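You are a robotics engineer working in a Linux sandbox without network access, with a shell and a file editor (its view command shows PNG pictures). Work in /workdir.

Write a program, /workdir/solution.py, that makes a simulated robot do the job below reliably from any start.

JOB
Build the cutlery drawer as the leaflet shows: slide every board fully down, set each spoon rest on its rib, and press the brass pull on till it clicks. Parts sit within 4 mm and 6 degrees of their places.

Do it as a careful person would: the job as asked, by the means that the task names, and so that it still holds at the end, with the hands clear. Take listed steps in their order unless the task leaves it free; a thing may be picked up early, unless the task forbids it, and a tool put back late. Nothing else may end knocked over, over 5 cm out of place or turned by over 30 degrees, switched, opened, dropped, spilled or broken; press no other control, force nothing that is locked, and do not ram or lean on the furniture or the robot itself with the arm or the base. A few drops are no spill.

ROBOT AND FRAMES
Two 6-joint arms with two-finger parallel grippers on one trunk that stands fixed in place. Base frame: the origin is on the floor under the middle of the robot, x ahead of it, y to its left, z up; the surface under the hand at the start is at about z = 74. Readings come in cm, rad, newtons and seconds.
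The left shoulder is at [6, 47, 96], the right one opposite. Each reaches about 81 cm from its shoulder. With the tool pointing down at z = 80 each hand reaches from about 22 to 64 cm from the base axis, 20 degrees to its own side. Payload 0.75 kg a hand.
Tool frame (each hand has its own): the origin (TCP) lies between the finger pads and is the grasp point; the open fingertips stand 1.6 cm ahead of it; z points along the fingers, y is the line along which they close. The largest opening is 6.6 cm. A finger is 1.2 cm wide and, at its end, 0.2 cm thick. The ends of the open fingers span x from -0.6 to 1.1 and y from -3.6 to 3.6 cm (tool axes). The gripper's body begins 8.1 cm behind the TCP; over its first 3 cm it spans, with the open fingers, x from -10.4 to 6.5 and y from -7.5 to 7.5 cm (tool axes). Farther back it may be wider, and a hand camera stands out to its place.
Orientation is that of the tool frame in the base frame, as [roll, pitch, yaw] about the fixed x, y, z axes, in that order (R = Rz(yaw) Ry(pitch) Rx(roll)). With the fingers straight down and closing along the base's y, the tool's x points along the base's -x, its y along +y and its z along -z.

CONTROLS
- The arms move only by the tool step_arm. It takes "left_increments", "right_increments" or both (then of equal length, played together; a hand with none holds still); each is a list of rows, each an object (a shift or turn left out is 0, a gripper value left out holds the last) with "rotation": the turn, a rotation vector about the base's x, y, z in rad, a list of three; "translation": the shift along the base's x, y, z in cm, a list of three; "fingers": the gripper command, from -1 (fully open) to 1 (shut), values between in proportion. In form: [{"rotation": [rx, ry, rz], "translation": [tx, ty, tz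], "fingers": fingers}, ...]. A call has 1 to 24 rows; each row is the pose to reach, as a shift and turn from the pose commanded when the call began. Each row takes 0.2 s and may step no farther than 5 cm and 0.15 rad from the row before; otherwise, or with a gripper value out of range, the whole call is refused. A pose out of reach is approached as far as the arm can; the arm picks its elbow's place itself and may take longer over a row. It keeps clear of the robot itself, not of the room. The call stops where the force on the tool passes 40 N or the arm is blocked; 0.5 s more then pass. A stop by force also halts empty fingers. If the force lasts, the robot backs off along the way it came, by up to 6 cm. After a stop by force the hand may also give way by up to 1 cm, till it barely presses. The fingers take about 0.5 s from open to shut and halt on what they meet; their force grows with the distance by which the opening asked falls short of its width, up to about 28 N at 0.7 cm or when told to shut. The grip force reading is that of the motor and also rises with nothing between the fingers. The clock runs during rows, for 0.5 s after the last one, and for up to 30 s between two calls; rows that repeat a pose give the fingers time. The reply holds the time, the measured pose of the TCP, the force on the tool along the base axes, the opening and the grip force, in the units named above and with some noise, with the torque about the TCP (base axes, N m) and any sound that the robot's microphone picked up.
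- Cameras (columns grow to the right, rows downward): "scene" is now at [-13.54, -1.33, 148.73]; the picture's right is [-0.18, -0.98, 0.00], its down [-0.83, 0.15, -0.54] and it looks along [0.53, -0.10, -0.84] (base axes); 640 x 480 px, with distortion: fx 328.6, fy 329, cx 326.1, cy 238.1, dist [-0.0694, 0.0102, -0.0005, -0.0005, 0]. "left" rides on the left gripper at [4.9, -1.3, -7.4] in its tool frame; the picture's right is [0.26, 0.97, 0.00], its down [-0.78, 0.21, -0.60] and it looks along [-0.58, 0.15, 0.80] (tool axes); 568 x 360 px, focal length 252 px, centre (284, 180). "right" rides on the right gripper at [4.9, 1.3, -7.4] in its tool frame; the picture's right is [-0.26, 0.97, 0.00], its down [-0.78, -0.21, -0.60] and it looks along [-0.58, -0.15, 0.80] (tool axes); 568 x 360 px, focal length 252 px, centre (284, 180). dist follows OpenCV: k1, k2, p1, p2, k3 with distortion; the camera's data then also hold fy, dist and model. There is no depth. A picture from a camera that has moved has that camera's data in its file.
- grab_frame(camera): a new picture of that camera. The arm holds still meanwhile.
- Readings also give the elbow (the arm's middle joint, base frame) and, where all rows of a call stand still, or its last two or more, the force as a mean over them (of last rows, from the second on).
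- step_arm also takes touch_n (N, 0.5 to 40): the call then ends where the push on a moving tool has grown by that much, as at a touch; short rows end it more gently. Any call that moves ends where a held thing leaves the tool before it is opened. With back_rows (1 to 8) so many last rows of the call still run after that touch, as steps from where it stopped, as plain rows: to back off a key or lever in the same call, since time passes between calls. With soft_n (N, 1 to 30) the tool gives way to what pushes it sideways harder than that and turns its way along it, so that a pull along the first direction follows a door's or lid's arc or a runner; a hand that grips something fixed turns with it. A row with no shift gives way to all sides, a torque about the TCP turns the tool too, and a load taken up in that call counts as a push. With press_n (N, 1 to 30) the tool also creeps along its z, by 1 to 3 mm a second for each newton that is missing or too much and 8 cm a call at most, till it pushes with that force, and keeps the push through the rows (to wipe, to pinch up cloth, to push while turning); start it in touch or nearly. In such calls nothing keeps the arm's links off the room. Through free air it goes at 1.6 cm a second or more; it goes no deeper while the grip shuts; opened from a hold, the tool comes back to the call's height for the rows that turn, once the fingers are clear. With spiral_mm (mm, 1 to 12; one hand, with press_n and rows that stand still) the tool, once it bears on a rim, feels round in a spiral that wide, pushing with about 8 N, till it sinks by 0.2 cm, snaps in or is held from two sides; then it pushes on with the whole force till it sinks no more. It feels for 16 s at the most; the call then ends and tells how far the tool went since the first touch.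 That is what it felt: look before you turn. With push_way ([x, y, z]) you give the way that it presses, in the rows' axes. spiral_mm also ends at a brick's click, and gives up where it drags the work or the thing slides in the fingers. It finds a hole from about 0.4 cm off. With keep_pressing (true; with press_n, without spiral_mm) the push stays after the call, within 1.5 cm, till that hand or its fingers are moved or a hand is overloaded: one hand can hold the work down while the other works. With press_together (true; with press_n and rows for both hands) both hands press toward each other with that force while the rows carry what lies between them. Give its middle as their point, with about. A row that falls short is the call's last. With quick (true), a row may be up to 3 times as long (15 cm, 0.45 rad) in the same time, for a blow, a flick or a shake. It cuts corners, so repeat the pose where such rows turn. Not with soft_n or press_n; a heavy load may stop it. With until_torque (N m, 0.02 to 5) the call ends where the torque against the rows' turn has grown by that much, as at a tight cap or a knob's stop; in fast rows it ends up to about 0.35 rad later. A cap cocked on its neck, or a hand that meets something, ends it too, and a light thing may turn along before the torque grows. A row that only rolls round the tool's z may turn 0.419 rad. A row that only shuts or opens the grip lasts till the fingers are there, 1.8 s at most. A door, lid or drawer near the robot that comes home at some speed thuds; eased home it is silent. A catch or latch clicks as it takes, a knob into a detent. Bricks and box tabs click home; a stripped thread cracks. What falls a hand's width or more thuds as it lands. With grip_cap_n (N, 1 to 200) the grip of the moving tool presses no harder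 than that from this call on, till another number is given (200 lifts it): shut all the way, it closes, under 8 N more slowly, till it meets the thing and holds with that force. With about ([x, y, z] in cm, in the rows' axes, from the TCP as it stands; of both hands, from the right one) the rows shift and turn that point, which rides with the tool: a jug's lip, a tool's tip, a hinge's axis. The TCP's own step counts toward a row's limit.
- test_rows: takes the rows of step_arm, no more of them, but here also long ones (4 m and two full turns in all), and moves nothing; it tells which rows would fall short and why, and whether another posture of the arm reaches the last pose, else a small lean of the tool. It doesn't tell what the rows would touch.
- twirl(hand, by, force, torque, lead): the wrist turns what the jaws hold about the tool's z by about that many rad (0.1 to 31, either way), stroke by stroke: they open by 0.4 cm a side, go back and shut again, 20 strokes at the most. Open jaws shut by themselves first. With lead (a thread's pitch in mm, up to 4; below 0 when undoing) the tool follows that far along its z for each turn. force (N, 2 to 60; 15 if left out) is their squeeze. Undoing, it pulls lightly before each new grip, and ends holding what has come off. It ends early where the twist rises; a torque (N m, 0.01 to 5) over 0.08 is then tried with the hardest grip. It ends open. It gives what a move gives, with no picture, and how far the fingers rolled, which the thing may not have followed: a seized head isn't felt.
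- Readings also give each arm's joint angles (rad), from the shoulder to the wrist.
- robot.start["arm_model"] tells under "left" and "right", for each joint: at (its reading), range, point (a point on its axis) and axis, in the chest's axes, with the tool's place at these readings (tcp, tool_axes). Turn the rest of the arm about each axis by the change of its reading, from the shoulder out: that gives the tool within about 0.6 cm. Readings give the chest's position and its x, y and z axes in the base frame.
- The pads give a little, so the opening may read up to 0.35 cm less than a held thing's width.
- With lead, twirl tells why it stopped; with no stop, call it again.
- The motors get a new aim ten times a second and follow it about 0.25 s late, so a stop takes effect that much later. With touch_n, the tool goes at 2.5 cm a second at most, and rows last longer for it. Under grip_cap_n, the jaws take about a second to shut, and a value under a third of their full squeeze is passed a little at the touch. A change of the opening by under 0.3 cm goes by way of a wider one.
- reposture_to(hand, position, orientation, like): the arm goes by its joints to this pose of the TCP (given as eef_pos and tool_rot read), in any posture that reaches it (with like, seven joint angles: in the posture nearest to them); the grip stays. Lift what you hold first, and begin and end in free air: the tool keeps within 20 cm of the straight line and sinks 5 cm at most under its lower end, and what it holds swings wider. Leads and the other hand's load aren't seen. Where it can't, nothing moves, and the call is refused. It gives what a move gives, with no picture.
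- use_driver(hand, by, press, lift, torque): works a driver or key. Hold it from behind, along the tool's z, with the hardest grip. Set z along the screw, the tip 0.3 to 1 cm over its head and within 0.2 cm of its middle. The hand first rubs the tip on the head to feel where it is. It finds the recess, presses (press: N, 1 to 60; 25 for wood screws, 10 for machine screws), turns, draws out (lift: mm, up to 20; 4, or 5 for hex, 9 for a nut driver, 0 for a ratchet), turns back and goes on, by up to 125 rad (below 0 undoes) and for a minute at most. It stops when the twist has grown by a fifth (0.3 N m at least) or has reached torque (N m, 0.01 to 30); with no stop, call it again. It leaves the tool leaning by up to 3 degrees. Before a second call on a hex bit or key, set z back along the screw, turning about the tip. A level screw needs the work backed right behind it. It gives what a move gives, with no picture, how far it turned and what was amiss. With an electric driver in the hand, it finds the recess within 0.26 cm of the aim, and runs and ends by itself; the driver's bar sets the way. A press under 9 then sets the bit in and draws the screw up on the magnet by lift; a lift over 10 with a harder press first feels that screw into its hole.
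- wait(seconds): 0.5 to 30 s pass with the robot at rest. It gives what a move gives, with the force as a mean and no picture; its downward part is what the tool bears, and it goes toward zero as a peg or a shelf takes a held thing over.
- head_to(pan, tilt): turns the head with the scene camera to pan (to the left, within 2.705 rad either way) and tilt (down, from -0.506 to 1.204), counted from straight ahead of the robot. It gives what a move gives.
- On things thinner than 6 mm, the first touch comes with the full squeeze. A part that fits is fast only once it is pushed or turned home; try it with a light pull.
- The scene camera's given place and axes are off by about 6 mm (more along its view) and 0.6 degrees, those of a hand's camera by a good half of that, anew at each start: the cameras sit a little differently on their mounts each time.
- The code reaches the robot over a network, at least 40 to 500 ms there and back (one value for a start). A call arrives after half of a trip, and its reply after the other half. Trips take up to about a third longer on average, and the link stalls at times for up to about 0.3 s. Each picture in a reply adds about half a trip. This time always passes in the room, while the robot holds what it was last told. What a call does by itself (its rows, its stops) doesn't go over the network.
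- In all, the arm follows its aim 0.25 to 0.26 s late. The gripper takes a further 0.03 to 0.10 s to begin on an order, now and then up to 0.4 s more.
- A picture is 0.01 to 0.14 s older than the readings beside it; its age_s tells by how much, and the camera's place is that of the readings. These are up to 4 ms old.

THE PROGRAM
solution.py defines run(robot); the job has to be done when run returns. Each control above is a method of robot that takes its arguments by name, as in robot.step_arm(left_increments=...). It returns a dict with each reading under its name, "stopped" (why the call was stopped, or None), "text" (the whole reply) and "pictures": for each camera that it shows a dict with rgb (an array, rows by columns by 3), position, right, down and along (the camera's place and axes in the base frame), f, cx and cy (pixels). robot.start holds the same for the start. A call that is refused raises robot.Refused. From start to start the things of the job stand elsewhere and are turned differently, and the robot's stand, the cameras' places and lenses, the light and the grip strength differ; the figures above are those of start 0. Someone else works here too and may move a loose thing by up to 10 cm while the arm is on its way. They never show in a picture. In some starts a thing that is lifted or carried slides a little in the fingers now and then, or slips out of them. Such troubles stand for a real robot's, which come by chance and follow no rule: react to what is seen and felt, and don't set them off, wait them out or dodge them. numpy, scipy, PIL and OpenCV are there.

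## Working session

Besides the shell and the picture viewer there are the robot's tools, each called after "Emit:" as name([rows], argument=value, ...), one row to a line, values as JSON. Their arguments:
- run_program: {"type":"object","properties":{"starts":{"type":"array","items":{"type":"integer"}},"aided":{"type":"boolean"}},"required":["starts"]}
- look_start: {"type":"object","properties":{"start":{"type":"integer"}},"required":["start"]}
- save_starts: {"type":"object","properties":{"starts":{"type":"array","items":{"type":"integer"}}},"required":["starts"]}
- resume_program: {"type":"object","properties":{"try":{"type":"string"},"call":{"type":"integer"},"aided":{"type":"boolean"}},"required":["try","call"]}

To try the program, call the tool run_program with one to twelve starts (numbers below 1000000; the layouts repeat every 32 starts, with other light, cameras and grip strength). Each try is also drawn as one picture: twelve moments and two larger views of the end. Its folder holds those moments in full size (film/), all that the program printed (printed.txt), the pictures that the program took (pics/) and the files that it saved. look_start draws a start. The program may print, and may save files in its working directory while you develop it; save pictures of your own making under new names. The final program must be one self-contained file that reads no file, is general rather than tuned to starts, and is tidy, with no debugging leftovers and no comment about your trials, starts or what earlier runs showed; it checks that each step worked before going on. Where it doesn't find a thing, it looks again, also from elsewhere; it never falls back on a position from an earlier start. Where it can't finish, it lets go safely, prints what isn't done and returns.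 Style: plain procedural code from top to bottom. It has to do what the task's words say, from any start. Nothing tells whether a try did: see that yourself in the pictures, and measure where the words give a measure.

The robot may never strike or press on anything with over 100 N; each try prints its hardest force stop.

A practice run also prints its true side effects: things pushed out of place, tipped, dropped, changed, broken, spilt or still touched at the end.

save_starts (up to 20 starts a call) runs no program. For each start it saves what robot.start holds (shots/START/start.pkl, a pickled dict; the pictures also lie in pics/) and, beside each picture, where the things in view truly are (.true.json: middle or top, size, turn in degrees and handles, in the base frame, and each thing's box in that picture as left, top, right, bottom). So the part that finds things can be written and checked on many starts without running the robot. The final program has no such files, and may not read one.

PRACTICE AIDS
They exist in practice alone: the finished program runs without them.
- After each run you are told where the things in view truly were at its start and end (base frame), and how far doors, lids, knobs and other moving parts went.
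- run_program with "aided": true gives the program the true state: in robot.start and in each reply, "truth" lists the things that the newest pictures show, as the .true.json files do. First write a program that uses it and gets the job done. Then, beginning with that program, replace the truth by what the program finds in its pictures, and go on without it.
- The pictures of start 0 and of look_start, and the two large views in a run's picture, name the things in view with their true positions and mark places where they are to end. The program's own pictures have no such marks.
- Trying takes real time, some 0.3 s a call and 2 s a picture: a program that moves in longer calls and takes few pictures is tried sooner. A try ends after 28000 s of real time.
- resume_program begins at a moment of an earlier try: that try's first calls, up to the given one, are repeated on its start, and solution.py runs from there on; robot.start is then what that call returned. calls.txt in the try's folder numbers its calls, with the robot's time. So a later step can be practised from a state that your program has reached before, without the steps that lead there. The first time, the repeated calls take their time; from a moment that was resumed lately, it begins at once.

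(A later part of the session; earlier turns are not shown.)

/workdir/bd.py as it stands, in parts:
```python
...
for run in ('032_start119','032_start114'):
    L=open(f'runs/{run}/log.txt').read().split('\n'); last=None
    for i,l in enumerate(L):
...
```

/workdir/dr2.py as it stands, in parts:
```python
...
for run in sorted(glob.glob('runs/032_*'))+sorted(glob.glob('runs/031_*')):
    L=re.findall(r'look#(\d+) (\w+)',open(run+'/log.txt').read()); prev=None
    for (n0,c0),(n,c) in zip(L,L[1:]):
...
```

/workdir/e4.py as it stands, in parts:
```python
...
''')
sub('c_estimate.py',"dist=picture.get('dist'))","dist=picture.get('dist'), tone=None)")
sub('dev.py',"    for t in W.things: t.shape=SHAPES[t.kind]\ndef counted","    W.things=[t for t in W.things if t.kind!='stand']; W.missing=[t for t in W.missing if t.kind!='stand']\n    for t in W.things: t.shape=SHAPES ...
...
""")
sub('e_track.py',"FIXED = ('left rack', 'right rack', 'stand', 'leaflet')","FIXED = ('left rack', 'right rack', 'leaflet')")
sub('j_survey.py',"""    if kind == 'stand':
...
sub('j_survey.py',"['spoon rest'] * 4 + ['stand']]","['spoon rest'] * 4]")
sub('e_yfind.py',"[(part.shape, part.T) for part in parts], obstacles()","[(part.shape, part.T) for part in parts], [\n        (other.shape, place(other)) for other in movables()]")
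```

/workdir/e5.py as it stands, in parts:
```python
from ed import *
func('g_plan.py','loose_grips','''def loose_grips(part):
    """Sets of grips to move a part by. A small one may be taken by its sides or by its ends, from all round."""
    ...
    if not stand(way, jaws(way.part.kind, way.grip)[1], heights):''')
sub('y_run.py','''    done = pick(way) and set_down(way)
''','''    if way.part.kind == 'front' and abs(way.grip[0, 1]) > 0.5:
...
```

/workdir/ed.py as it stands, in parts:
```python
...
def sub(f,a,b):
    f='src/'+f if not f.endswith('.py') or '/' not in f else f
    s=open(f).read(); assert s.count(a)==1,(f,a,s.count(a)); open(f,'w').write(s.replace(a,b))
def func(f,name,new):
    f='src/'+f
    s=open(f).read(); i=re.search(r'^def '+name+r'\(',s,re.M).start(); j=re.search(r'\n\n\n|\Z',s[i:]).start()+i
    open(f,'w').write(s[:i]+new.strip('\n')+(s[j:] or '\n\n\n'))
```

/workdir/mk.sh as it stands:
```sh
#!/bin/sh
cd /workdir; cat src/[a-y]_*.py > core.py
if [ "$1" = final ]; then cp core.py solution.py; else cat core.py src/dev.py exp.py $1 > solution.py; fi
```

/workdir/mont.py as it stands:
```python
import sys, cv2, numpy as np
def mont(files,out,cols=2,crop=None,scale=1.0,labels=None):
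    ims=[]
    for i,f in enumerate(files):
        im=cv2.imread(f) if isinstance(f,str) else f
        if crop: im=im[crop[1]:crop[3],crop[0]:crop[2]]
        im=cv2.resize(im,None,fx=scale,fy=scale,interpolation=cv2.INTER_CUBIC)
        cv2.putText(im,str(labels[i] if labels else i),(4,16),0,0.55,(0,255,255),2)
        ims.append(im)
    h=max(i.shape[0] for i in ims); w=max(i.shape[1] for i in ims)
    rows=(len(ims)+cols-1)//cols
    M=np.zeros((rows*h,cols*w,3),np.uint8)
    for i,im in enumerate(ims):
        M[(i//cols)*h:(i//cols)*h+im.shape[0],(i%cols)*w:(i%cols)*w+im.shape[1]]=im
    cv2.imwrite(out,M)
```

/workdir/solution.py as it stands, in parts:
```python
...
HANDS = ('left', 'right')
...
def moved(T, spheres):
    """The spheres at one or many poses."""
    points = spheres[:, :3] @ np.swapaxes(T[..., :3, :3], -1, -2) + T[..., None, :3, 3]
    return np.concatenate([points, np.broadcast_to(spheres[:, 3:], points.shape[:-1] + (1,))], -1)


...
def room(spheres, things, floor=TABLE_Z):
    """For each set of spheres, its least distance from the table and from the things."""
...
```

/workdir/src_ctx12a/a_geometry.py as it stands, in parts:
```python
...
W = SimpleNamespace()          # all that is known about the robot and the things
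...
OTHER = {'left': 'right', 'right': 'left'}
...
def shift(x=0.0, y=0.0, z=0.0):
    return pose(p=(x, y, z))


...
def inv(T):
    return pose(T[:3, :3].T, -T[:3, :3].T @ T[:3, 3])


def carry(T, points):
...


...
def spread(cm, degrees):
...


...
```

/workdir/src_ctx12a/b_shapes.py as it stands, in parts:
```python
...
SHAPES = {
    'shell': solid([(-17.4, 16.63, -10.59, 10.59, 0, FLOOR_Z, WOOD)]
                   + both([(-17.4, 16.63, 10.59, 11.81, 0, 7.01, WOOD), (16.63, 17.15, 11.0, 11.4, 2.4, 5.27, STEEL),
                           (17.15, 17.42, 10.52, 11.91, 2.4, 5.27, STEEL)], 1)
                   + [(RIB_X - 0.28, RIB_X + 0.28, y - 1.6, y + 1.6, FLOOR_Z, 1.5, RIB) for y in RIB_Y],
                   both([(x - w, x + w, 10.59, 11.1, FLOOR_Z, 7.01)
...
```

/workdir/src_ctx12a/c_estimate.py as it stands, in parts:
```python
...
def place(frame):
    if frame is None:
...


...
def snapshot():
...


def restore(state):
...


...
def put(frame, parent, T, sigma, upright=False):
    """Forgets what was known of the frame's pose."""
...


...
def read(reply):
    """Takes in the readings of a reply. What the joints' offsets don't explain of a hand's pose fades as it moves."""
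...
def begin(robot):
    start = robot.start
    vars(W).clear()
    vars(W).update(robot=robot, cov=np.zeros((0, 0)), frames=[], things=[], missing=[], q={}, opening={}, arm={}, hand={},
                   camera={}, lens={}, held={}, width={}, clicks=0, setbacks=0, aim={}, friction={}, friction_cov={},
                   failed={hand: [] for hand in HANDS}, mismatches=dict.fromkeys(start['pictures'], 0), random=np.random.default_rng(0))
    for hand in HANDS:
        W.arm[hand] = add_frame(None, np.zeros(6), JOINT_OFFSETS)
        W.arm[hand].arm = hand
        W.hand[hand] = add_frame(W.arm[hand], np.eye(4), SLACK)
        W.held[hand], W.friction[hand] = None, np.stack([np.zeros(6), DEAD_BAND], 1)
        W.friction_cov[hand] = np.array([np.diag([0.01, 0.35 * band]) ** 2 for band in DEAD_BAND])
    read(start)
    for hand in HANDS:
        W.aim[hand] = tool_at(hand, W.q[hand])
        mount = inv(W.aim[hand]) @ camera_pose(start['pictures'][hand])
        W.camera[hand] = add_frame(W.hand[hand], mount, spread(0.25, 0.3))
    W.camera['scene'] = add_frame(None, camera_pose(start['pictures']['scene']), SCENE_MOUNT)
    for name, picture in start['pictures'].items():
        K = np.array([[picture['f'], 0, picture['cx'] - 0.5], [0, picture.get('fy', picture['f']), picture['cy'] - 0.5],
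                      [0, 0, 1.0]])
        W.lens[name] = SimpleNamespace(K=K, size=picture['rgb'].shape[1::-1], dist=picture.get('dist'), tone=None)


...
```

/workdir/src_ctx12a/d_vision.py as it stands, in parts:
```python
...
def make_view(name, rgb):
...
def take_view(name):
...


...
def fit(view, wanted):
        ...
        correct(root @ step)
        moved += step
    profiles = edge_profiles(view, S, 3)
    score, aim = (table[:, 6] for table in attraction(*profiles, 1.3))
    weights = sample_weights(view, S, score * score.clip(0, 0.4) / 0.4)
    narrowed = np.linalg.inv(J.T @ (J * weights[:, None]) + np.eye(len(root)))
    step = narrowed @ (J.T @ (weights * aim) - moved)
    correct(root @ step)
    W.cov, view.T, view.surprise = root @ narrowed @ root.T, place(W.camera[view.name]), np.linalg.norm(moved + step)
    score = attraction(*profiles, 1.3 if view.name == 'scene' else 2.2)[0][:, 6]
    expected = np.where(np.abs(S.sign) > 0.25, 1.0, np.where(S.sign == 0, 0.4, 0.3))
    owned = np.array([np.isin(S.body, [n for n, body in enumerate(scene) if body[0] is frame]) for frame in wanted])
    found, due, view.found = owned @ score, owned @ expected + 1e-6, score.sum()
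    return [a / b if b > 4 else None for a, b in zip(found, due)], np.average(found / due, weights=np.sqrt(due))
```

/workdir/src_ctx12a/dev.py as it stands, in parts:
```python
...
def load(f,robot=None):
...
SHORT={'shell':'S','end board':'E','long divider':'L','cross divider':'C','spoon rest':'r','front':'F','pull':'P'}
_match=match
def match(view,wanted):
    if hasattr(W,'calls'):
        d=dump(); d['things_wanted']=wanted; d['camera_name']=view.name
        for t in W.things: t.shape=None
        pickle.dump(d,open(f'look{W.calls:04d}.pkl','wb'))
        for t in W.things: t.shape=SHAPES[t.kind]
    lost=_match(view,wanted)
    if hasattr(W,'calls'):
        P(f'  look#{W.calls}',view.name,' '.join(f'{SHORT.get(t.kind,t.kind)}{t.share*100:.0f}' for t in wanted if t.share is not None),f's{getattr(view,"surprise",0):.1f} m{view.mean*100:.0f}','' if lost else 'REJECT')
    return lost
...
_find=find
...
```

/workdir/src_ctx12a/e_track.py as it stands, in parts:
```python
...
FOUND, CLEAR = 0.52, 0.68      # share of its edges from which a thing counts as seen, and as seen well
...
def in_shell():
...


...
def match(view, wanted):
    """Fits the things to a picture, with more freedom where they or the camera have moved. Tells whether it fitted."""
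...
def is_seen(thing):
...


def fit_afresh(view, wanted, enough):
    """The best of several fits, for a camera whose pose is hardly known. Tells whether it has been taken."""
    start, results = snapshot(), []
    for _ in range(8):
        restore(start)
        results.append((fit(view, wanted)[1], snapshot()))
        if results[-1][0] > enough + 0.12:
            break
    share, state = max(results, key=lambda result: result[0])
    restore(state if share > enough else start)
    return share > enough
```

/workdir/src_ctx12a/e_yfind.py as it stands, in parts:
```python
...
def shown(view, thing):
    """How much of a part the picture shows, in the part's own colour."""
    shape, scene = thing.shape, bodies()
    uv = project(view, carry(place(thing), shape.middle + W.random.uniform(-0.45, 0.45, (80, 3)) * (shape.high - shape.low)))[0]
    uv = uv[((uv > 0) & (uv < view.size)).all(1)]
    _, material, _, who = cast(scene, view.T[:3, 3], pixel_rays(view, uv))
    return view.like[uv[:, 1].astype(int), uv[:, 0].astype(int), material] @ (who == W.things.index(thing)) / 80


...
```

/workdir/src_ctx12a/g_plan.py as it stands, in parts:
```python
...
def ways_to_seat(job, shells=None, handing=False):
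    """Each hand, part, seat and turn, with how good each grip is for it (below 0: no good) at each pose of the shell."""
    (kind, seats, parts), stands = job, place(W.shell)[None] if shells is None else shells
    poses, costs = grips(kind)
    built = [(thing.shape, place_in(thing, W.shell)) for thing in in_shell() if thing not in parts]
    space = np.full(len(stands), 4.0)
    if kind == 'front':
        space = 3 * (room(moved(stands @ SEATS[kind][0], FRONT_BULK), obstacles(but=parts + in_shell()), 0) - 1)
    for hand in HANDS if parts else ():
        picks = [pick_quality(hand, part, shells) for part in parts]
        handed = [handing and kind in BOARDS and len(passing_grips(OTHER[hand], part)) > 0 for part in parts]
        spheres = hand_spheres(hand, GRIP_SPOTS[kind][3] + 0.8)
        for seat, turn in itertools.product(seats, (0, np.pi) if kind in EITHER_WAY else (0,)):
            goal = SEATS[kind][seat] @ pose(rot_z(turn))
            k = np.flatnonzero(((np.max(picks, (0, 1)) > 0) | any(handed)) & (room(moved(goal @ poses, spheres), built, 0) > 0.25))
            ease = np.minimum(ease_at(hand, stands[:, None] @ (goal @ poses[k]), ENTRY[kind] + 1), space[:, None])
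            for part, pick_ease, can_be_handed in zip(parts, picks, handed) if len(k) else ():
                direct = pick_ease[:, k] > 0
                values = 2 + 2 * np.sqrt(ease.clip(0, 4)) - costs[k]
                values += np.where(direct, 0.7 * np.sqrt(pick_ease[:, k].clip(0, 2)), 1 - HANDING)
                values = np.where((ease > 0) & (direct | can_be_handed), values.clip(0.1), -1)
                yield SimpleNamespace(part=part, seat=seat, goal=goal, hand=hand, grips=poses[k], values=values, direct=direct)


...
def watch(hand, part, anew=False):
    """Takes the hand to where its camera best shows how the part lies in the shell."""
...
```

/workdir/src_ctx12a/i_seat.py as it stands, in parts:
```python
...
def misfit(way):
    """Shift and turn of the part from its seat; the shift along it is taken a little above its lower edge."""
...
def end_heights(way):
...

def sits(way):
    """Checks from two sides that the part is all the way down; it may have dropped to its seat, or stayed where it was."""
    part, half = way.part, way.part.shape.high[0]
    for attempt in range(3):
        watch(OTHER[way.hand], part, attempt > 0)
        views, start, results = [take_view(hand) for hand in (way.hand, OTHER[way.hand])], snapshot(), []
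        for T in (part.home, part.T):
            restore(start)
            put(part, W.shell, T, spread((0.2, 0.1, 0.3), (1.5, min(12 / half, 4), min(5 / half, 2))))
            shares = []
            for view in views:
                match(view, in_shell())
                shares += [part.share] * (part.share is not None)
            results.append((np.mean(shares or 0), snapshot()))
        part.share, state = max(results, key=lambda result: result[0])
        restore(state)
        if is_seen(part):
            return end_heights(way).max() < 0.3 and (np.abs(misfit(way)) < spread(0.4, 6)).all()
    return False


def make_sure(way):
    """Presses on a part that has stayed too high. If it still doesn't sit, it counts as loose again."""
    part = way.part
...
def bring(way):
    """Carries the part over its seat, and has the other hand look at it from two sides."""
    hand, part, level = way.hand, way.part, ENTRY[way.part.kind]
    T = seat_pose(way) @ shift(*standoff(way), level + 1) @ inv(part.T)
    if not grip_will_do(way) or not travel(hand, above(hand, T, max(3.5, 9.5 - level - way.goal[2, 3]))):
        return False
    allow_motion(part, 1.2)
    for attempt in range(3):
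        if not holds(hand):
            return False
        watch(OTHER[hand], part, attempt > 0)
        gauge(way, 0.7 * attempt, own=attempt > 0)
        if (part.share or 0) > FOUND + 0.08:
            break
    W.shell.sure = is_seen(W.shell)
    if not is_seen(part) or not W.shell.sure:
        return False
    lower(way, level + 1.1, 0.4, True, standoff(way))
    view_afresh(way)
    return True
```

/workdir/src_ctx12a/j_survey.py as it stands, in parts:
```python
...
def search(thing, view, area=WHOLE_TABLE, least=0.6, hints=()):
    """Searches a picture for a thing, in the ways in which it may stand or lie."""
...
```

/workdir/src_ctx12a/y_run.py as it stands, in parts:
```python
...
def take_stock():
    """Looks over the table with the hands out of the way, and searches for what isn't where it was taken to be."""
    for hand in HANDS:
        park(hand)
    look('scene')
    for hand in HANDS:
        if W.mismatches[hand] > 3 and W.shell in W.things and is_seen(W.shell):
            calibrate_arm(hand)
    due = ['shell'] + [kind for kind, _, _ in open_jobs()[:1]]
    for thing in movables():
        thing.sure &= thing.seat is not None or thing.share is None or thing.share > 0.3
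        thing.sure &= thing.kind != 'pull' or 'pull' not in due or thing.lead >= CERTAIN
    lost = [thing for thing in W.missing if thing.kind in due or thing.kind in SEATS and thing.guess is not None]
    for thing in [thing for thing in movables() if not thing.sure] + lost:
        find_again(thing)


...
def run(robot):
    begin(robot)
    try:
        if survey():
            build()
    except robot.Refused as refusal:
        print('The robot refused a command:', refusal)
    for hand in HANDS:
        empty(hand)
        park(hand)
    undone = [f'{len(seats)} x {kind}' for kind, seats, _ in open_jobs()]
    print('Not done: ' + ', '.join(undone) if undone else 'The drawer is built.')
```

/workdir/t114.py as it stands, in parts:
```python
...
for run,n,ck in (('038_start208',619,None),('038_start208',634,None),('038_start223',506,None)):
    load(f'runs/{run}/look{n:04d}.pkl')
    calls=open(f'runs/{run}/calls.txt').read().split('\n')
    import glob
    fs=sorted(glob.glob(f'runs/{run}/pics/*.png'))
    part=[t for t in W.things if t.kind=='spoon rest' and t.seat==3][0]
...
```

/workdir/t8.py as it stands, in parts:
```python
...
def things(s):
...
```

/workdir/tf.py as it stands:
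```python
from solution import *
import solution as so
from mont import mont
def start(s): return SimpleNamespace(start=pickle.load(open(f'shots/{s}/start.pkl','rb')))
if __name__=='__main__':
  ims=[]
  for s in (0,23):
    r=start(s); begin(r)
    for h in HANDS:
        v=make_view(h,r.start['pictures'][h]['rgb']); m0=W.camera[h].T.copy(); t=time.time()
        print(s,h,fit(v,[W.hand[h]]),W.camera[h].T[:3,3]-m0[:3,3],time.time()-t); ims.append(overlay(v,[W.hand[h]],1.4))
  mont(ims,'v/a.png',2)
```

View /workdir/v/a.png

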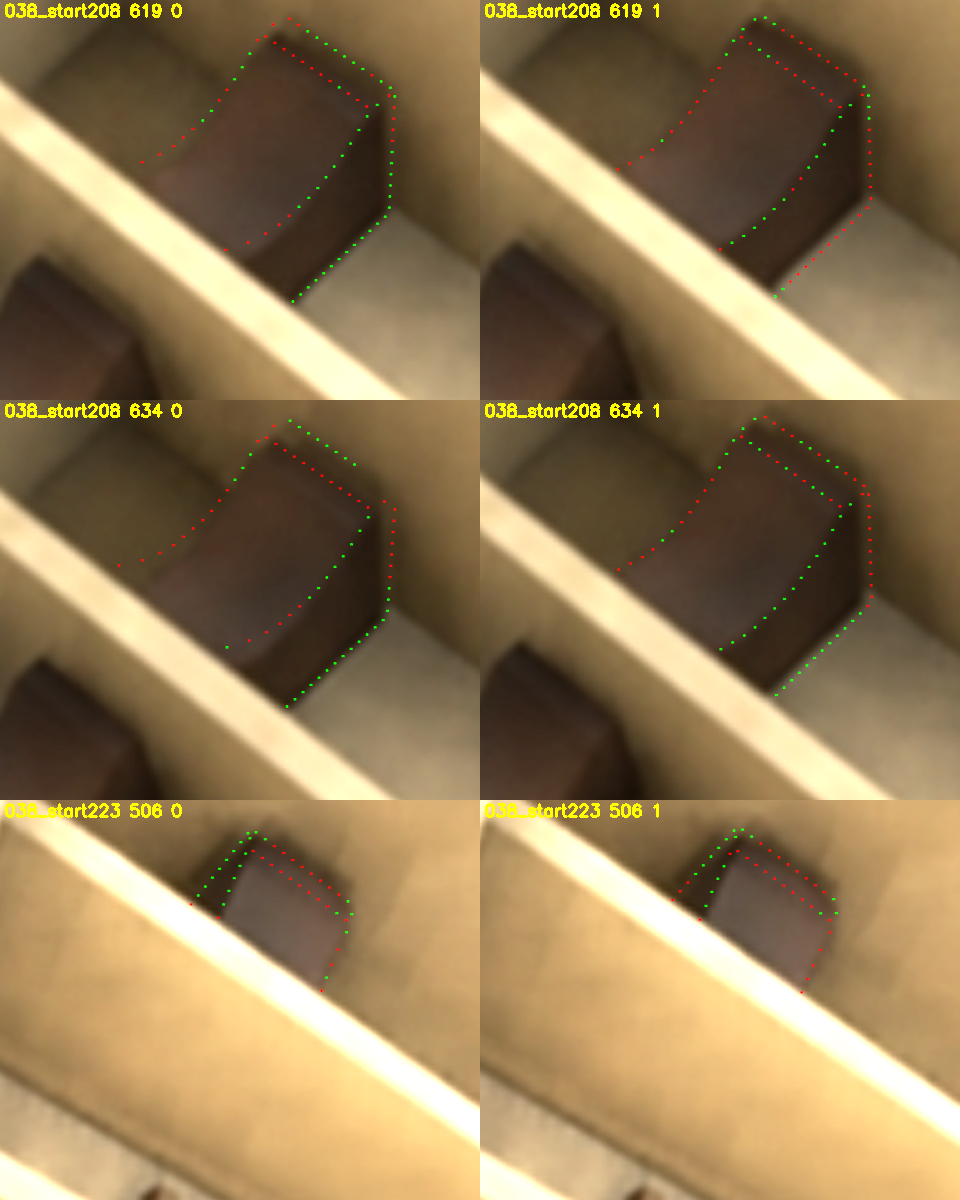

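```bash
cd /workdir && cat > t115.py <<'E'
from tf import *
import glob,re
from PIL import Image
def cases(run):
    L=open(f'{run}/log.txt').read().split('\n'); out=[]
    for i,l in enumerate(L):
        if ' SITS ' in l: out.append((int(re.search(r'look#(\d+)',L[i-1]).group(1)),L[i-2].split()[2],L[i-1].split()[2],l))
    return out
for run in sys.argv[1:]:
    run='runs/038_start'+run
    fs=sorted(glob.glob(run+'/pics/*.png'),key=lambda f:int(os.path.basename(f).split('_')[0])); num=[int(os.path.basename(f).split('_')[0]) for f in fs]
    for n,h0,h1,l in cases(run):
        load(f'{run}/look{n:04d}.pkl')
        k=next((k for k in range(len(fs)) if n-2<=num[k]<n+150 and h1 in fs[k] and np.array_equal(np.array(Image.open(fs[k]))[...,:3],W.rgb)),None)
        if k is None: print('nopic',n); continue
        views=[make_view(h0,np.array(Image.open(fs[k-1]))[...,:3]),make_view(h1,W.rgb)]
        part=min([t for t in W.things if t.seat is not None],key=lambda t:-np.trace(W.cov[t.at,t.at]))
        est=np.array([float(x) for x in re.search(r'est \[(.*)\]',l).group(1).split()]) if 'est' in l else None
        if est is not None: part=min([t for t in W.things if t.seat is not None],key=lambda t:np.linalg.norm(carry(t.home,t.shape.middle)-est))
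        half=part.shape.high[0]; start=snapshot(); res=[]
        wide=spread((0.2, 0.1, 0.3), (1.5, min(12 / half, 4), min(5 / half, 2))); tight=spread((0.1, 0.08, 0.06), (1.5, min(2.5 / half, 1), min(5 / half, 2)))
        for T,sig in ((part.home,wide),(part.home,tight),(part.home@shift(z=-0.45),tight),(part.home@shift(z=-0.45),wide)):
            restore(start); put(part,W.shell,T,sig); sh=[]
            for v in views: so._match(v,in_shell()); sh+=[part.share]*(part.share is not None)
            res+=[np.mean(sh or 0),carry(inv(T)@part.T,[(-half,0,0),(half,0,0)])[:,2].max()]
        print(run[-3:],n,SHORT[part.kind],l.split()[2][0],' '.join(f'{x:.2f}' for x in res),flush=True)
E
(OMP_NUM_THREADS=1 python t115.py 208 215 200 205 > o1.txt 2>&1 &) ; OMP_NUM_THREADS=1 python t115.py 223 217 218 211 > o2.txt 2>&1; sleep 20; cat o1.txt o2.txt | sort -k3,3 -s | awk '{printf "%s%s", $0, (NR%3?" | ":"\n")}' | sed 's/0\././g'
```

```text
208 472 C T 1.03 .01 .93 .01 .63 .04 1.03 .46 | 208 533 C T .88 .04 .87 .03 .67 -.01 1.02 .50 | 215 377 C F .87 .05 .88 .04 .57 .02 .96 .48
215 418 C T .89 .08 .88 .06 .58 .01 .95 .51 | 215 461 C T .89 .01 .89 .01 .62 -.00 .93 .48 | 200 393 C T .84 .03 .84 .02 .65 .04 .93 .57
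200 464 C T .87 .02 .87 .02 .61 .02 .96 .45 | 205 390 C T .91 .04 .91 .03 .60 -.00 1.01 .48 | 205 476 C T .92 .07 .90 .05 .62 -.01 1.03 .50
223 352 C T .90 .06 .91 .03 1.02 .24 1.05 .42 | 223 391 C T .89 .09 .89 .05 .60 -.00 1.00 .46 | 217 467 C T .90 .03 .90 .02 .62 -.00 .62 -.00
217 537 C T .96 .04 .97 .02 1.03 .32 1.04 .47 | 218 514 C T .88 .08 .87 .05 .93 .16 .96 .52 | 218 556 C T 1.01 .06 .94 .02 .95 .30 1.02 .50
211 442 C T .92 .06 .92 .05 .65 .02 1.00 .50 | 211 489 C T .93 .03 .93 .02 .67 .02 1.00 .50 | 208 144 E T .72 -.01 .72 -.01 .75 .32 .78 .42
208 262 E T .85 -.02 .76 -.01 .83 .25 .84 .43 | 215 110 E T .79 -.04 .72 -.04 .79 .01 .80 .34 | 215 193 E T .86 .05 .75 .03 .83 .36 .85 .48
200 95 E T .99 .03 .88 -.00 .65 .30 .83 .44 | 200 211 E T .92 -.05 .82 -.03 .79 .30 .91 .39 | 205 77 E T .64 -.00 .65 .00 .59 .05 .59 .12
205 179 E T .77 -.02 .75 -.02 .78 .17 .79 .40 | 223 85 E T .73 .00 .71 .00 .70 .28 .76 .44 | 223 185 E T .69 -.01 .69 -.02 .74 .23 .75 .43
217 90 E T .92 -.01 .81 -.02 .91 .28 .93 .42 | 217 281 E T .84 .03 .78 .02 .77 .25 .87 .48 | 218 87 E T .76 .02 .76 .00 .82 .24 .84 .46
218 332 E T .70 -.03 .70 -.05 .75 .17 .76 .25 | 211 94 E T .83 -.03 .74 -.02 .76 .11 .82 .40 | 211 227 E T .86 -.04 .78 -.03 .65 -.02 .66 -.03
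208 968 F T .79 .04 .78 .02 .48 .05 .80 .46 | 215 741 F T .74 .05 .73 .05 .32 .01 .73 .50 | 200 694 F T .84 .05 .83 .03 .41 .05 .84 .49
205 793 F T .74 .11 .74 .08 .48 .20 .73 .49 | 223 805 F T .73 .08 .72 .06 .43 .18 .73 .46 | 217 859 F T .69 .05 .68 .04 .65 .43 .68 .48
218 808 F T .72 .07 .72 .02 .50 .20 .72 .45 | 211 933 F T .60 .07 .60 .05 .38 -.01 .60 .51 | 208 307 L F .62 .02 .65 .12 .61 .24 .66 .53
208 325 L T .72 .01 .88 -.00 .87 .37 .90 .46 | 208 370 L T .58 -.02 .54 -.02 .71 .02 .72 .52 | 208 420 L T .87 -.00 .82 -.01 .83 .36 1.00 .45
215 235 L T .91 -.00 .73 .00 .87 .33 .91 .45 | 215 281 L T .70 .00 .70 -.00 .60 .03 .85 .45 | 215 328 L T 1.22 -.00 1.01 .01 1.21 .01 1.23 .21
200 253 L T .80 -.03 .77 -.02 .87 .22 .87 .42 | 200 295 L T .71 -.00 .71 -.01 .58 .04 .83 .48 | 200 346 L T 1.07 -.03 .86 -.02 1.01 .32 1.02 .50
205 234 L T .63 -.01 .63 -.02 .75 .18 .77 .44 | 205 297 L T .73 -.00 .72 -.00 .70 .25 .79 .45 | 205 342 L T .94 .02 .76 .01 .70 .02 .88 .47
223 224 L T .96 -.04 .96 -.04 .65 .00 1.01 .40 | 223 268 L T .70 .01 .70 .01 .93 .08 1.01 .44 | 223 309 L T .71 -.01 .70 -.01 .53 .04 .81 .44
217 322 L T .80 -.00 .77 -.00 .73 .26 .74 .43 | 217 383 L T .96 .01 .92 .00 .87 .12 .88 .46 | 217 428 L T .77 -.03 .79 -.02 .68 .04 .97 .43
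218 373 L T .74 .02 .69 .01 .95 .27 .86 .46 | 218 430 L T .76 .00 .76 .00 .57 .02 .88 .44 | 218 472 L T .69 -.01 .69 -.01 .59 .02 .83 .44
211 275 L T .79 .03 .80 .01 .79 .14 .85 .47 | 211 351 L T .96 .01 .75 .01 .89 .08 .85 .46 | 211 400 L T 1.05 -.04 .84 -.02 1.02 .14 1.05 .43
208 1114 P T .88 .09 .86 .06 .68 .14 .96 .48 | 215 783 P T .80 -.01 .81 -.01 .44 .09 .83 .45 | 200 733 P T .85 .02 .83 .04 .53 .09 .83 .48
205 845 P T .92 .03 .93 -.01 .48 .05 .91 .36 | 223 847 P T .73 .15 .73 .09 .61 .14 .74 .56 | 217 962 P T .77 -.14 .75 -.06 .59 .09 .77 .32
218 872 P T .84 -.02 .83 -.00 .51 .17 .84 .43 | 211 969 P T .81 -.02 .79 .01 .66 .19 .81 .41 | 208 576 r T .82 .18 .85 .08 .52 .08 .83 .55
208 619 r F .74 .49 .75 .14 .29 .02 .72 .62 | 208 634 r F .68 .55 .73 .12 .37 .00 .72 .59 | 208 648 r F .69 .56 .73 .12 .37 .00 .55 .64
208 687 r F .74 .57 .83 .11 .51 .03 .73 .57 | 208 702 r T .81 .14 .75 .09 .42 .03 .79 .58 | 208 742 r T .86 .19 .86 .13 .44 .09 .82 .66
208 929 r T .89 .17 .85 .12 .41 .09 .52 .63 | 215 502 r T .79 .13 .79 .10 .47 .13 .78 .55 | 215 582 r T .78 .08 .78 .06 .43 .06 .78 .59
215 623 r T .88 .13 .86 .11 .49 .11 .85 .57 | 215 691 r T .86 .17 .82 .11 .48 .09 .93 .55 | 200 505 r T .80 .13 .77 .11 .33 .00 .57 .56
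200 547 r T .67 .23 .67 .09 .37 .05 .61 .55 | 200 590 r T .68 .23 .64 .02 .39 .00 .51 .20 | 200 655 r T .85 .09 .85 .07 .33 .00 .60 .59
205 520 r T .86 .42 .92 .09 .43 .05 .76 .60 | 205 567 r T .92 .11 .92 .07 .48 .10 .85 .66 | 205 607 r T .90 .13 .88 .09 .41 .09 .84 .57
205 758 r T .92 .20 .89 .12 .58 .13 .88 .63 | 223 506 r F .52 .44 .49 .04 .39 .03 .43 .26 | 223 521 r T .63 .10 .61 .04 .40 .09 .57 .52
223 567 r T .73 .08 .73 .07 .47 .00 .67 .52 | 223 721 r T .90 .12 .69 .05 .56 .06 .63 .45 | 223 765 r T .89 .14 .88 .09 .41 .11 .91 .56
217 580 r T .83 .21 .77 .10 .41 .06 .79 .58 | 217 622 r T .85 .17 .82 .12 .41 .09 .82 .63 | 217 754 r T .82 .28 .79 .12 .33 .00 .71 .61
217 820 r T .78 .34 .74 .09 .43 .05 .43 .42 | 218 597 r T .72 .16 .70 .06 .58 .14 .69 .60 | 218 651 r T .74 .19 .67 .11 .52 .09 .73 .63
218 722 r T .93 .19 .93 .11 .53 .11 .93 .62 | 218 761 r T .87 .15 .88 .10 .47 .12 .90 .66 | 211 532 r T .92 .24 .92 .10 .36 .02 .59 .64
211 583 r T .89 .20 .90 .13 .36 .04 .87 .65 | 211 647 r T .89 .11 .89 .09 .41 .03 .53 .67 | 211 896 r T .81 .14 .77 .08 .41 .00 .66 .54
```

```bash
cd /workdir && cat > e6.py <<'E'
from ed import *
func('i_seat.py','sits','''def sits(way):
    """Checks from two sides that the part is all the way down; it may have dropped to its seat, or stayed where it was.

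    Its shadow makes a dark spoon rest look higher than it is, so that one is compared with how it would look if it sat."""
    part, half = way.part, way.part.shape.high[0]
    for attempt in range(3):
        watch(OTHER[way.hand], part, attempt > 0)
        views, start, results = [take_view(hand) for hand in (way.hand, OTHER[way.hand])], snapshot(), []
        for T, firm in ((part.home, part.kind == 'spoon rest'), (part.T, False)):
            restore(start)
            height, tilt = (0.06, 1) if firm else (0.3, min(12 / half, 4))
            put(part, W.shell, T, spread((0.12, 0.1, height), (1.5, tilt, min(5 / half, 2))))
            shares = []
            for view in views:
                match(view, in_shell())
                shares += [part.share] * (part.share is not None)
            results.append((np.mean(shares or 0), 0.08 * firm, snapshot()))
        part.share, _, state = max(results, key=lambda result: result[0] + result[1])
        restore(state)
        if is_seen(part):
            return end_heights(way).max() < 0.3 and (np.abs(misfit(way)) < spread(0.4, 6)).all()
    return False
''')
sub('i_seat.py',"    W.shell.sure = is_seen(W.shell)\n","    W.shell.sure = shell_is_seen()\n")
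sub('e_track.py',"""def fit_afresh(""","""def shell_is_seen():
    return np.mean([thing.share for thing in in_shell() if thing.share is not None] or 0) >= FOUND


def fit_afresh(""")
sub('y_run.py',"W.shell in W.things and is_seen(W.shell):","W.shell in W.things and shell_is_seen():")
sub('e_yfind.py',"""    return view.like[uv[:, 1].astype(int), uv[:, 0].astype(int), material] @ (who == W.things.index(thing)) / 80""",
"""    own = np.isin(who, [n for n, other in enumerate(W.things) if thing in (other, other.parent)])
    return view.like[uv[:, 1].astype(int), uv[:, 0].astype(int), material] @ own / 80""")
E
python e6.py; ./mk.sh; cat > t116.py <<'E'
from tf import *
for f in sys.argv[1:]:
    d,cam,thing,a,k=pickle.load(open(f,'rb')); vars(W).clear(); vars(W).update(d); W.robot=None; del W.calls
    for t in W.frames:
        if t.kind: t.shape=SHAPES[t.kind]
    v=make_view(cam,W.rgb); r=so._find(thing,v,*a,**k); print(f,r,thing.share,thing.lead,shown(v,thing) if r else '')
E
python t116.py runs/038_start208/find0996.pkl runs/038_start208/find1002.pkl runs/038_start208/find1006.pkl; ./sh.sh 038_start215 1165 1254 | cut -c1-130;  ./sh.sh 038_start217 1918 2118 | grep -v "^.* bring<" | cut -c1-130
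```

```text
runs/038_start208/find0996.pkl True 0.7842818597042684 0.12 0.89889956
runs/038_start208/find1002.pkl True 0.8364680055746363 0.12 0.88627255
runs/038_start208/find1006.pkl True 0.8121525491704656 0.12 0.8800311
[1165] WAY spoon rest right 0 [ 0. 0. -1. 0. 0. 2.2] 6.6 real 1049
[1182] pick -> True
[1205] bring<g x 9.9 y -1.3 -0.8 z 92.9 90.0 r -0.6 ih 2.3 sh 0.86
[1213] view_afresh<bring x 4.1 y -1.1 -1.5 z 58.0 57.1 r 0.3 ih 2.7 sh 0.79
[1213] bring -> True
[1213] put_in -> False
[1213] bring -> False
[1213] bring -> False
[1213] empty left -> None
[1243] set_down -> True
[1243] empty right -> None
[1254] WAY spoon rest right 0 [ 0. 0. -1. 0. 0. 2.2] 6.3 real 1106
[1918] WAY pull right 0 [-0.31 0. -0.95 0. -1. 2.12] 6.5 real 1714
[1932] pick -> True
[1952] bring -> False
[1974] find scene shell 0.84/0.12 True [46. -7.] 29,-98,0,-52°
[1987] find left shell 0.00/0.03 False [46. -7.] 
[2003] find left shell 0.00/0.03 False [46. -7.] 
[2003] inspect shell -> False
[2003] find scene shell 0.00/0.03 False [46. -7.] 
[2003] find_again shell -> False
[2003] empty left -> None
[2038] set_down -> True
[2038] empty right -> None
[2054] find scene shell 0.84/0.12 True [46. -7.] 29,-98,0,-52°
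[2069] find right shell 0.00/0.03 False [46. -7.] 
[2079] find right shell 0.89/0.12 True [46. -7.] 29,-98,-0,-52°
[2088] find right shell 0.00/0.12 False [46. -7.] 
[2103] find right shell 0.83/0.12 True [46. -7.] 28,-98,0,-52°
[2118] find right shell 0.86/0.12 True [46. -7.] 28,-98,0,-52°
[2118] inspect shell -> True
[2118] find_again shell -> True
[2118] WAY pull right 0 [-0.31 0. -0.95 0. -1. 2.12] 6.8 real 1922
```

```bash
cd /workdir && sed -n 1,149p src/d_vision.py; ./mk.sh final; awk 'length>130{print FILENAME":"FNR": "length}' src/[a-y]_*.py | tr '\n' ' '; python -m pyflakes solution.py 2>&1 | head; grep -n "surprise\|\.mean\b" solution.py | grep -v "mean(" | cut -c1-120
```

```text
# ------------------------------------------------------------------ seeing

PLATE = solid([(-40, 18.0, -65, 65, 0, 83.5, ROBOT)])          # what the arms stand on
MAST = solid([(-35, -8, -10, 10, 83.5, 170, ROBOT)])
LIMB = solid([(-3.4, 3.4, -3.4, 3.4, -3, 33, ROBOT)])


def along(start, end):
    z = (end - start) / np.linalg.norm(end - start)
    x = np.cross(z, UP + 1e-3)
    x /= np.linalg.norm(x)
    return pose(np.array([x, np.cross(z, x), z]).T, start)


def arm_bodies(hand, q, opening):
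    T, elbow, wrist, _ = links(hand, q)
    key = hand, round(opening, 2)
    if key not in GRIPPERS:
        GRIPPERS[key] = gripper(*key)
    return [(W.hand[hand], GRIPPERS[key], T @ W.hand[hand].T), (None, LIMB, along(elbow, wrist)),
            (None, LIMB, along(shoulder(hand), elbow))]


GRIPPERS = {}


def bodies():
    """Frame, shape and pose of all that a camera may see."""
    every = [(thing, thing.shape, place(thing)) for thing in W.things] + [(None, PLATE, np.eye(4))]
    for hand in HANDS:
        every += arm_bodies(hand, true_joints(hand), W.opening[hand])
    return every


def hit_pieces(pieces, origin, rays):
    """Where and through which plane each ray enters each convex piece."""
    ahead = pieces[:, :, 3] - pieces[:, :, :3] @ origin.astype(np.float32)
    near = np.full((len(rays), len(pieces)), -1e9, np.float32)
    far, side = -near, np.zeros(near.shape, np.int8)
    for k in range(6):
        slope = rays @ pieces[:, k, :3].T
        slope[np.abs(slope) < 1e-9] = 1e-9
        t = ahead[:, k] / slope
        later = (slope < 0) & (t > near)
        near, side[later] = np.where(later, t, near), k
        far = np.where(slope < 0, far, np.minimum(far, t))
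    return np.where((near < far) & (near > 1.0), near, np.inf), side


def cast(scene, origin, rays):
    """For each ray the distance, material and likely brightness of what it meets, and which body that is."""
    distance = np.where(rays[:, 2] < -1e-3, (TABLE_Z - origin[2]) / np.minimum(rays[:, 2], -1e-3), 1e4) + 3
    material, light, who = np.full(len(rays), TABLE), np.full(len(rays), ALBEDO[TABLE]), np.full(len(rays), -1)
    for n, (_, shape, T) in enumerate(scene):
        o, d = (origin - T[:3, 3]) @ T[:3, :3], (rays @ T[:3, :3] + 1e-9).astype(np.float32)
        ta, tb = (shape.low - o) / d, (shape.high - o) / d
        near, far = np.minimum(ta, tb).max(1), np.maximum(ta, tb).min(1)
        i = np.flatnonzero((near < far) & (far > 0) & (near < distance))
        if not len(i):
            continue
        t, side = hit_pieces(shape.pieces, o, d[i])
        row, piece = np.arange(len(i)), t.argmin(1)
        nearer = t[row, piece] < distance[i]
        i, row, piece = i[nearer], row[nearer], piece[nearer]
        normal, stuff = shape.pieces[piece, side[row, piece], :3], shape.materials[piece]
        stuff = np.where((stuff == GREEN) & (np.abs(normal[:, 1]) < 0.5), WOOD, stuff)
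        outside = (o + d[i] * t[row, piece, None] + 0.02 * normal)[:, None]
        deep = ((outside > shape.grooves[:, :, 0]) & (outside < shape.grooves[:, :, 1])).all(2).any(1)
        distance[i], material[i], who[i] = t[row, piece], stuff, n
        light[i] = ALBEDO[stuff] * np.where(deep, 0.4, 0.7 + 0.3 * np.clip(normal @ T[2, :3], 0, 1))
    return distance, material, light, who


def soft(x):
    return np.clip(0.5 + x, 0, 1)


def colours(image):
    log = np.log(image + 4)
    return log[..., 0] - log[..., 1], log[..., 1] - log[..., 2], log.mean(2)


def table_tone(view):
    """How red and how yellow a camera shows the table."""
    uv = pixel_grid(0, 0, *view.size, 4).reshape(-1, 2)
    rays, (red, yellow, light) = pixel_rays(view, uv), colours(view.image[::4, ::4].reshape(1, -1, 3))
    x, y = (view.T[:2, 3] + rays[:, :2] * (TABLE_Z - view.T[2, 3]) / np.minimum(rays[:, 2:], -1e-3)).T
    table = (np.abs(x - 45) < 16) & (np.abs(y) < 55) & (light > np.percentile(light, 90) - 0.9)
    return np.median(red[table]), np.median(yellow[table])


def tints(image, tone):
    """For each pixel and material, how much its colour speaks for that; colours count against the table's."""
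    red, yellow, light = colours(image)
    woody, glare = (np.hypot(red - tone[0], yellow - tone[1]) < 0.13) & (light > 4.1), soft((light - 5.35) / 0.15)
    woody |= woody.mean() < 0.02
    red, yellow, light = [x - np.median(x[woody]) for x in (red, yellow, light)]
    like = np.full(image.shape[:2] + (len(ALBEDO),), 0.5, np.float32)
    like[..., BRASS] = np.maximum(soft((yellow - 0.22) / 0.2), glare)
    like[..., GREEN] = soft((-0.19 - red) / 0.14) * soft((yellow - red - 0.07) / 0.14)
    like[..., PAPER] = soft((-0.14 - yellow) / 0.1) * soft((light - 0.1) / 0.3)
    like[..., TABLE] = soft((0.16 - np.hypot(red, yellow)) / 0.12) * soft((light + 0.55) / 0.4)
    like[..., WALNUT] = soft((red + 0.04) / 0.1) * soft((-0.42 - light) / 0.4)
    like[..., WOOD] = np.maximum(like[..., TABLE], glare)
    return like


def make_view(name, rgb):
    lens = W.lens[name]
    if lens.dist is not None:
        maps = cv2.initUndistortRectifyMap(lens.K, np.array(lens.dist, float), None, lens.K, lens.size, cv2.CV_32FC1)
        rgb = cv2.remap(rgb, *maps, cv2.INTER_CUBIC)
    image = cv2.GaussianBlur(rgb.astype(np.float32), (0, 0), 0.6)
    view = SimpleNamespace(name=name, K=lens.K, size=lens.size, T=place(W.camera[name]), image=image)
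    lens.tone = lens.tone or table_tone(view)
    view.like = tints(image, lens.tone)
    return view


def take_view(name):
    return make_view(name, W.robot.grab_frame(camera=name)['pictures'][name]['rgb'])


def project(view, points):
    c = (points - view.T[:3, 3]) @ view.T[:3, :3]
    return c[..., :2] / np.maximum(c[..., 2:], 0.1) * view.K[[0, 1], [0, 1]] + view.K[:2, 2], c


def pixel_rays(view, uv):
    d = np.c_[(uv - view.K[:2, 2]) / view.K[[0, 1], [0, 1]], np.ones(len(uv))] @ view.T[:3, :3].T
    return d / np.linalg.norm(d, axis=1, keepdims=True)


def edge_samples(view, scene, wanted, gap):
    """Visible points on the edges of the wanted frames' bodies, with the contrast expected across them."""
    chosen = [n for n, body in enumerate(scene) if body[0] in wanted]
    edges = np.concatenate([carry(scene[n][2], scene[n][1].edges) for n in chosen])
    owner = np.concatenate([[n] * len(scene[n][1].edges) for n in chosen])
    (width, height), K, eye = view.size, view.K, view.T[:3, 3]
    c = project(view, edges)[1]
    first, last = np.zeros(len(edges)), np.ones(len(edges))
    for border in ([K[0, 0], 0, K[0, 2] - 3], [-K[0, 0], 0, width - 4 - K[0, 2]],
                   [0, K[1, 1], K[1, 2] - 3], [0, -K[1, 1], height - 4 - K[1, 2]]):
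        a, b = c[:, 0] @ border, c[:, 1] @ border
        t = a / np.where(np.abs(a - b) < 1e-9, 1e-9, a - b)
        first = np.where(a < 0, np.maximum(first, np.where(b < 0, 2, t)), first)
        last = np.where((b < 0) & (a >= 0), np.minimum(last, t), last)
    k = np.flatnonzero(last > first)
    ends = edges[k, :1] + np.c_[first[k], last[k]][:, :, None] * (edges[k, 1:] - edges[k, :1])
src/c_estimate.py:124: 136 src/g_plan.py:121: 131 
python3.13: No module named pyflakes
767:    W.cov, view.T, view.surprise = root @ narrowed @ root.T, place(W.camera[view.name]), np.linalg.norm(moved + step
816:        if best and (freedom and not weak or shaken and (best.mean > CLEAR or view.name not in HANDS)):
832:        if not poor and best.mean > CLEAR:
840:        best.mean = fit(view, seen)[1] if seen else 0
841:    view.mean = best.mean
842:    W.mismatches[view.name] = (W.mismatches[view.name] + 1) * (best.mean < FOUND + 0.08)
843:    if best.mean < FOUND + 0.08:
847:    return best.mean >= FOUND + 0.08
```

```bash
cd /workdir && cat > e6.py <<'E'
from ed import *
sub('d_vision.py',"    W.cov, view.T, view.surprise = root @ narrowed @ root.T, place(W.camera[view.name]), np.linalg.norm(moved + step)\n","    W.cov, view.T = root @ narrowed @ root.T, place(W.camera[view.name])\n")
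sub('e_track.py',"""    view.mean = best.mean
    W.mismatches[view.name] = (W.mismatches[view.name] + 1) * (best.mean < FOUND + 0.08)
    if best.mean < FOUND + 0.08:
        restore(start)
        for thing in wanted:
            thing.share = thing.share and min(thing.share, FOUND - 0.01)
    return best.mean >= FOUND + 0.08
""","""    if best.mean >= FOUND + 0.08:
        W.mismatches[view.name] = 0
        return True
    restore(start)
    W.mismatches[view.name] += 1
    for thing in wanted:
        thing.share = thing.share and min(thing.share, FOUND - 0.01)
    return False
""")
sub('dev.py',"""f's{getattr(view,"surprise",0):.1f} m{view.mean*100:.0f}',""","")
sub('c_estimate.py',"""                   failed={hand: [] for hand in HANDS}, mismatches=dict.fromkeys(start['pictures'], 0), random=np.random.default_rng(0))""",
"""                   failed={hand: [] for hand in HANDS}, mismatches=dict.fromkeys(start['pictures'], 0),
                   random=np.random.default_rng(0))""")
sub('g_plan.py',"""            k = np.flatnonzero(((np.max(picks, (0, 1)) > 0) | any(handed)) & (room(moved(goal @ poses, spheres), built, 0) > 0.25))
""","""            fitting = room(moved(goal @ poses, spheres), built, 0) > 0.25
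            k = np.flatnonzero(fitting & ((np.max(picks, (0, 1)) > 0) | any(handed)))
""")
sub('y_run.py',"""    except robot.Refused as refusal:
        print('The robot refused a command:', refusal)
""","""    except (robot.Refused, ValueError, IndexError) as fault:
        print('Cannot go on:', fault)
""")
E
python e6.py; ./mk.sh; OMP_NUM_THREADS=1 timeout 500 python sim.py 33 2>&1 | tail -3; ./mk.sh final; python - <<'E'
import ast,re
src=open('/workdir/solution.py').read(); t=ast.parse(src)
names=[n.name for n in t.body if isinstance(n,ast.FunctionDef)]+[x.id for n in t.body if isinstance(n,ast.Assign) for tg in n.targets for x in ast.walk(tg) if isinstance(x,ast.Name)]
print([n for n in names if len(re.findall(r'\b'+n+r'\b',src))<2], len(src.split('\n')), [n for n in set(names) if names.count(n)>1])
for w in ('itertools','ndimage','sparse','dijkstra','cdist','open(','truth','pickle','print('): print(w,src.count(w),end='; ')
E
cp -r src src_ctx12b; cp solution.py final_a.py
```

```text
33 OK El6.9 <27:40,1,-18> El6.5 Ll7.0 Ll6.9 Ll6.6 Cr6.7 <5:39,-3,-8> Cr4.8 rr7.0 rr7.0 rr6.5 aside(r) rr6.3 aside(P) <14:44,-3,-68> Fr7.0 Pr7.0 34s
['doubt', 'run'] 2624 []
itertools 10; ndimage 2; sparse 3; dijkstra 3; cdist 4; open( 0; truth 0; pickle 0; print( 2; 
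```

```bash
cd /workdir && python - <<'E'
from ed import *
import re
s=open('src/c_estimate.py').read()
m=re.search(r'def doubt\(.*?\n\n\n',s,re.S); open('src/c_estimate.py','w').write(s.replace(m.group(0),''))
open('src/dev.py','a').write('\n'+m.group(0))
E
./mk.sh final; python -c "import solution"; cp solution.py final_a.py; tail -22 solution.py
```

```text
            slides = 0
        elif way is None:
            slides = 0
            W.setbacks += 2 - make_room()
        elif fit_part(way):
            slides, W.setbacks = 0, 0
        else:
            W.setbacks += 1


def run(robot):
    begin(robot)
    try:
        if survey():
            build()
    except (robot.Refused, ValueError, IndexError) as fault:
        print('Cannot go on:', fault)
    for hand in HANDS:
        empty(hand)
        park(hand)
    undone = [f'{len(seats)} x {kind}' for kind, seats, _ in open_jobs()]
    print('Not done: ' + ', '.join(undone) if undone else 'The drawer is built.')
```

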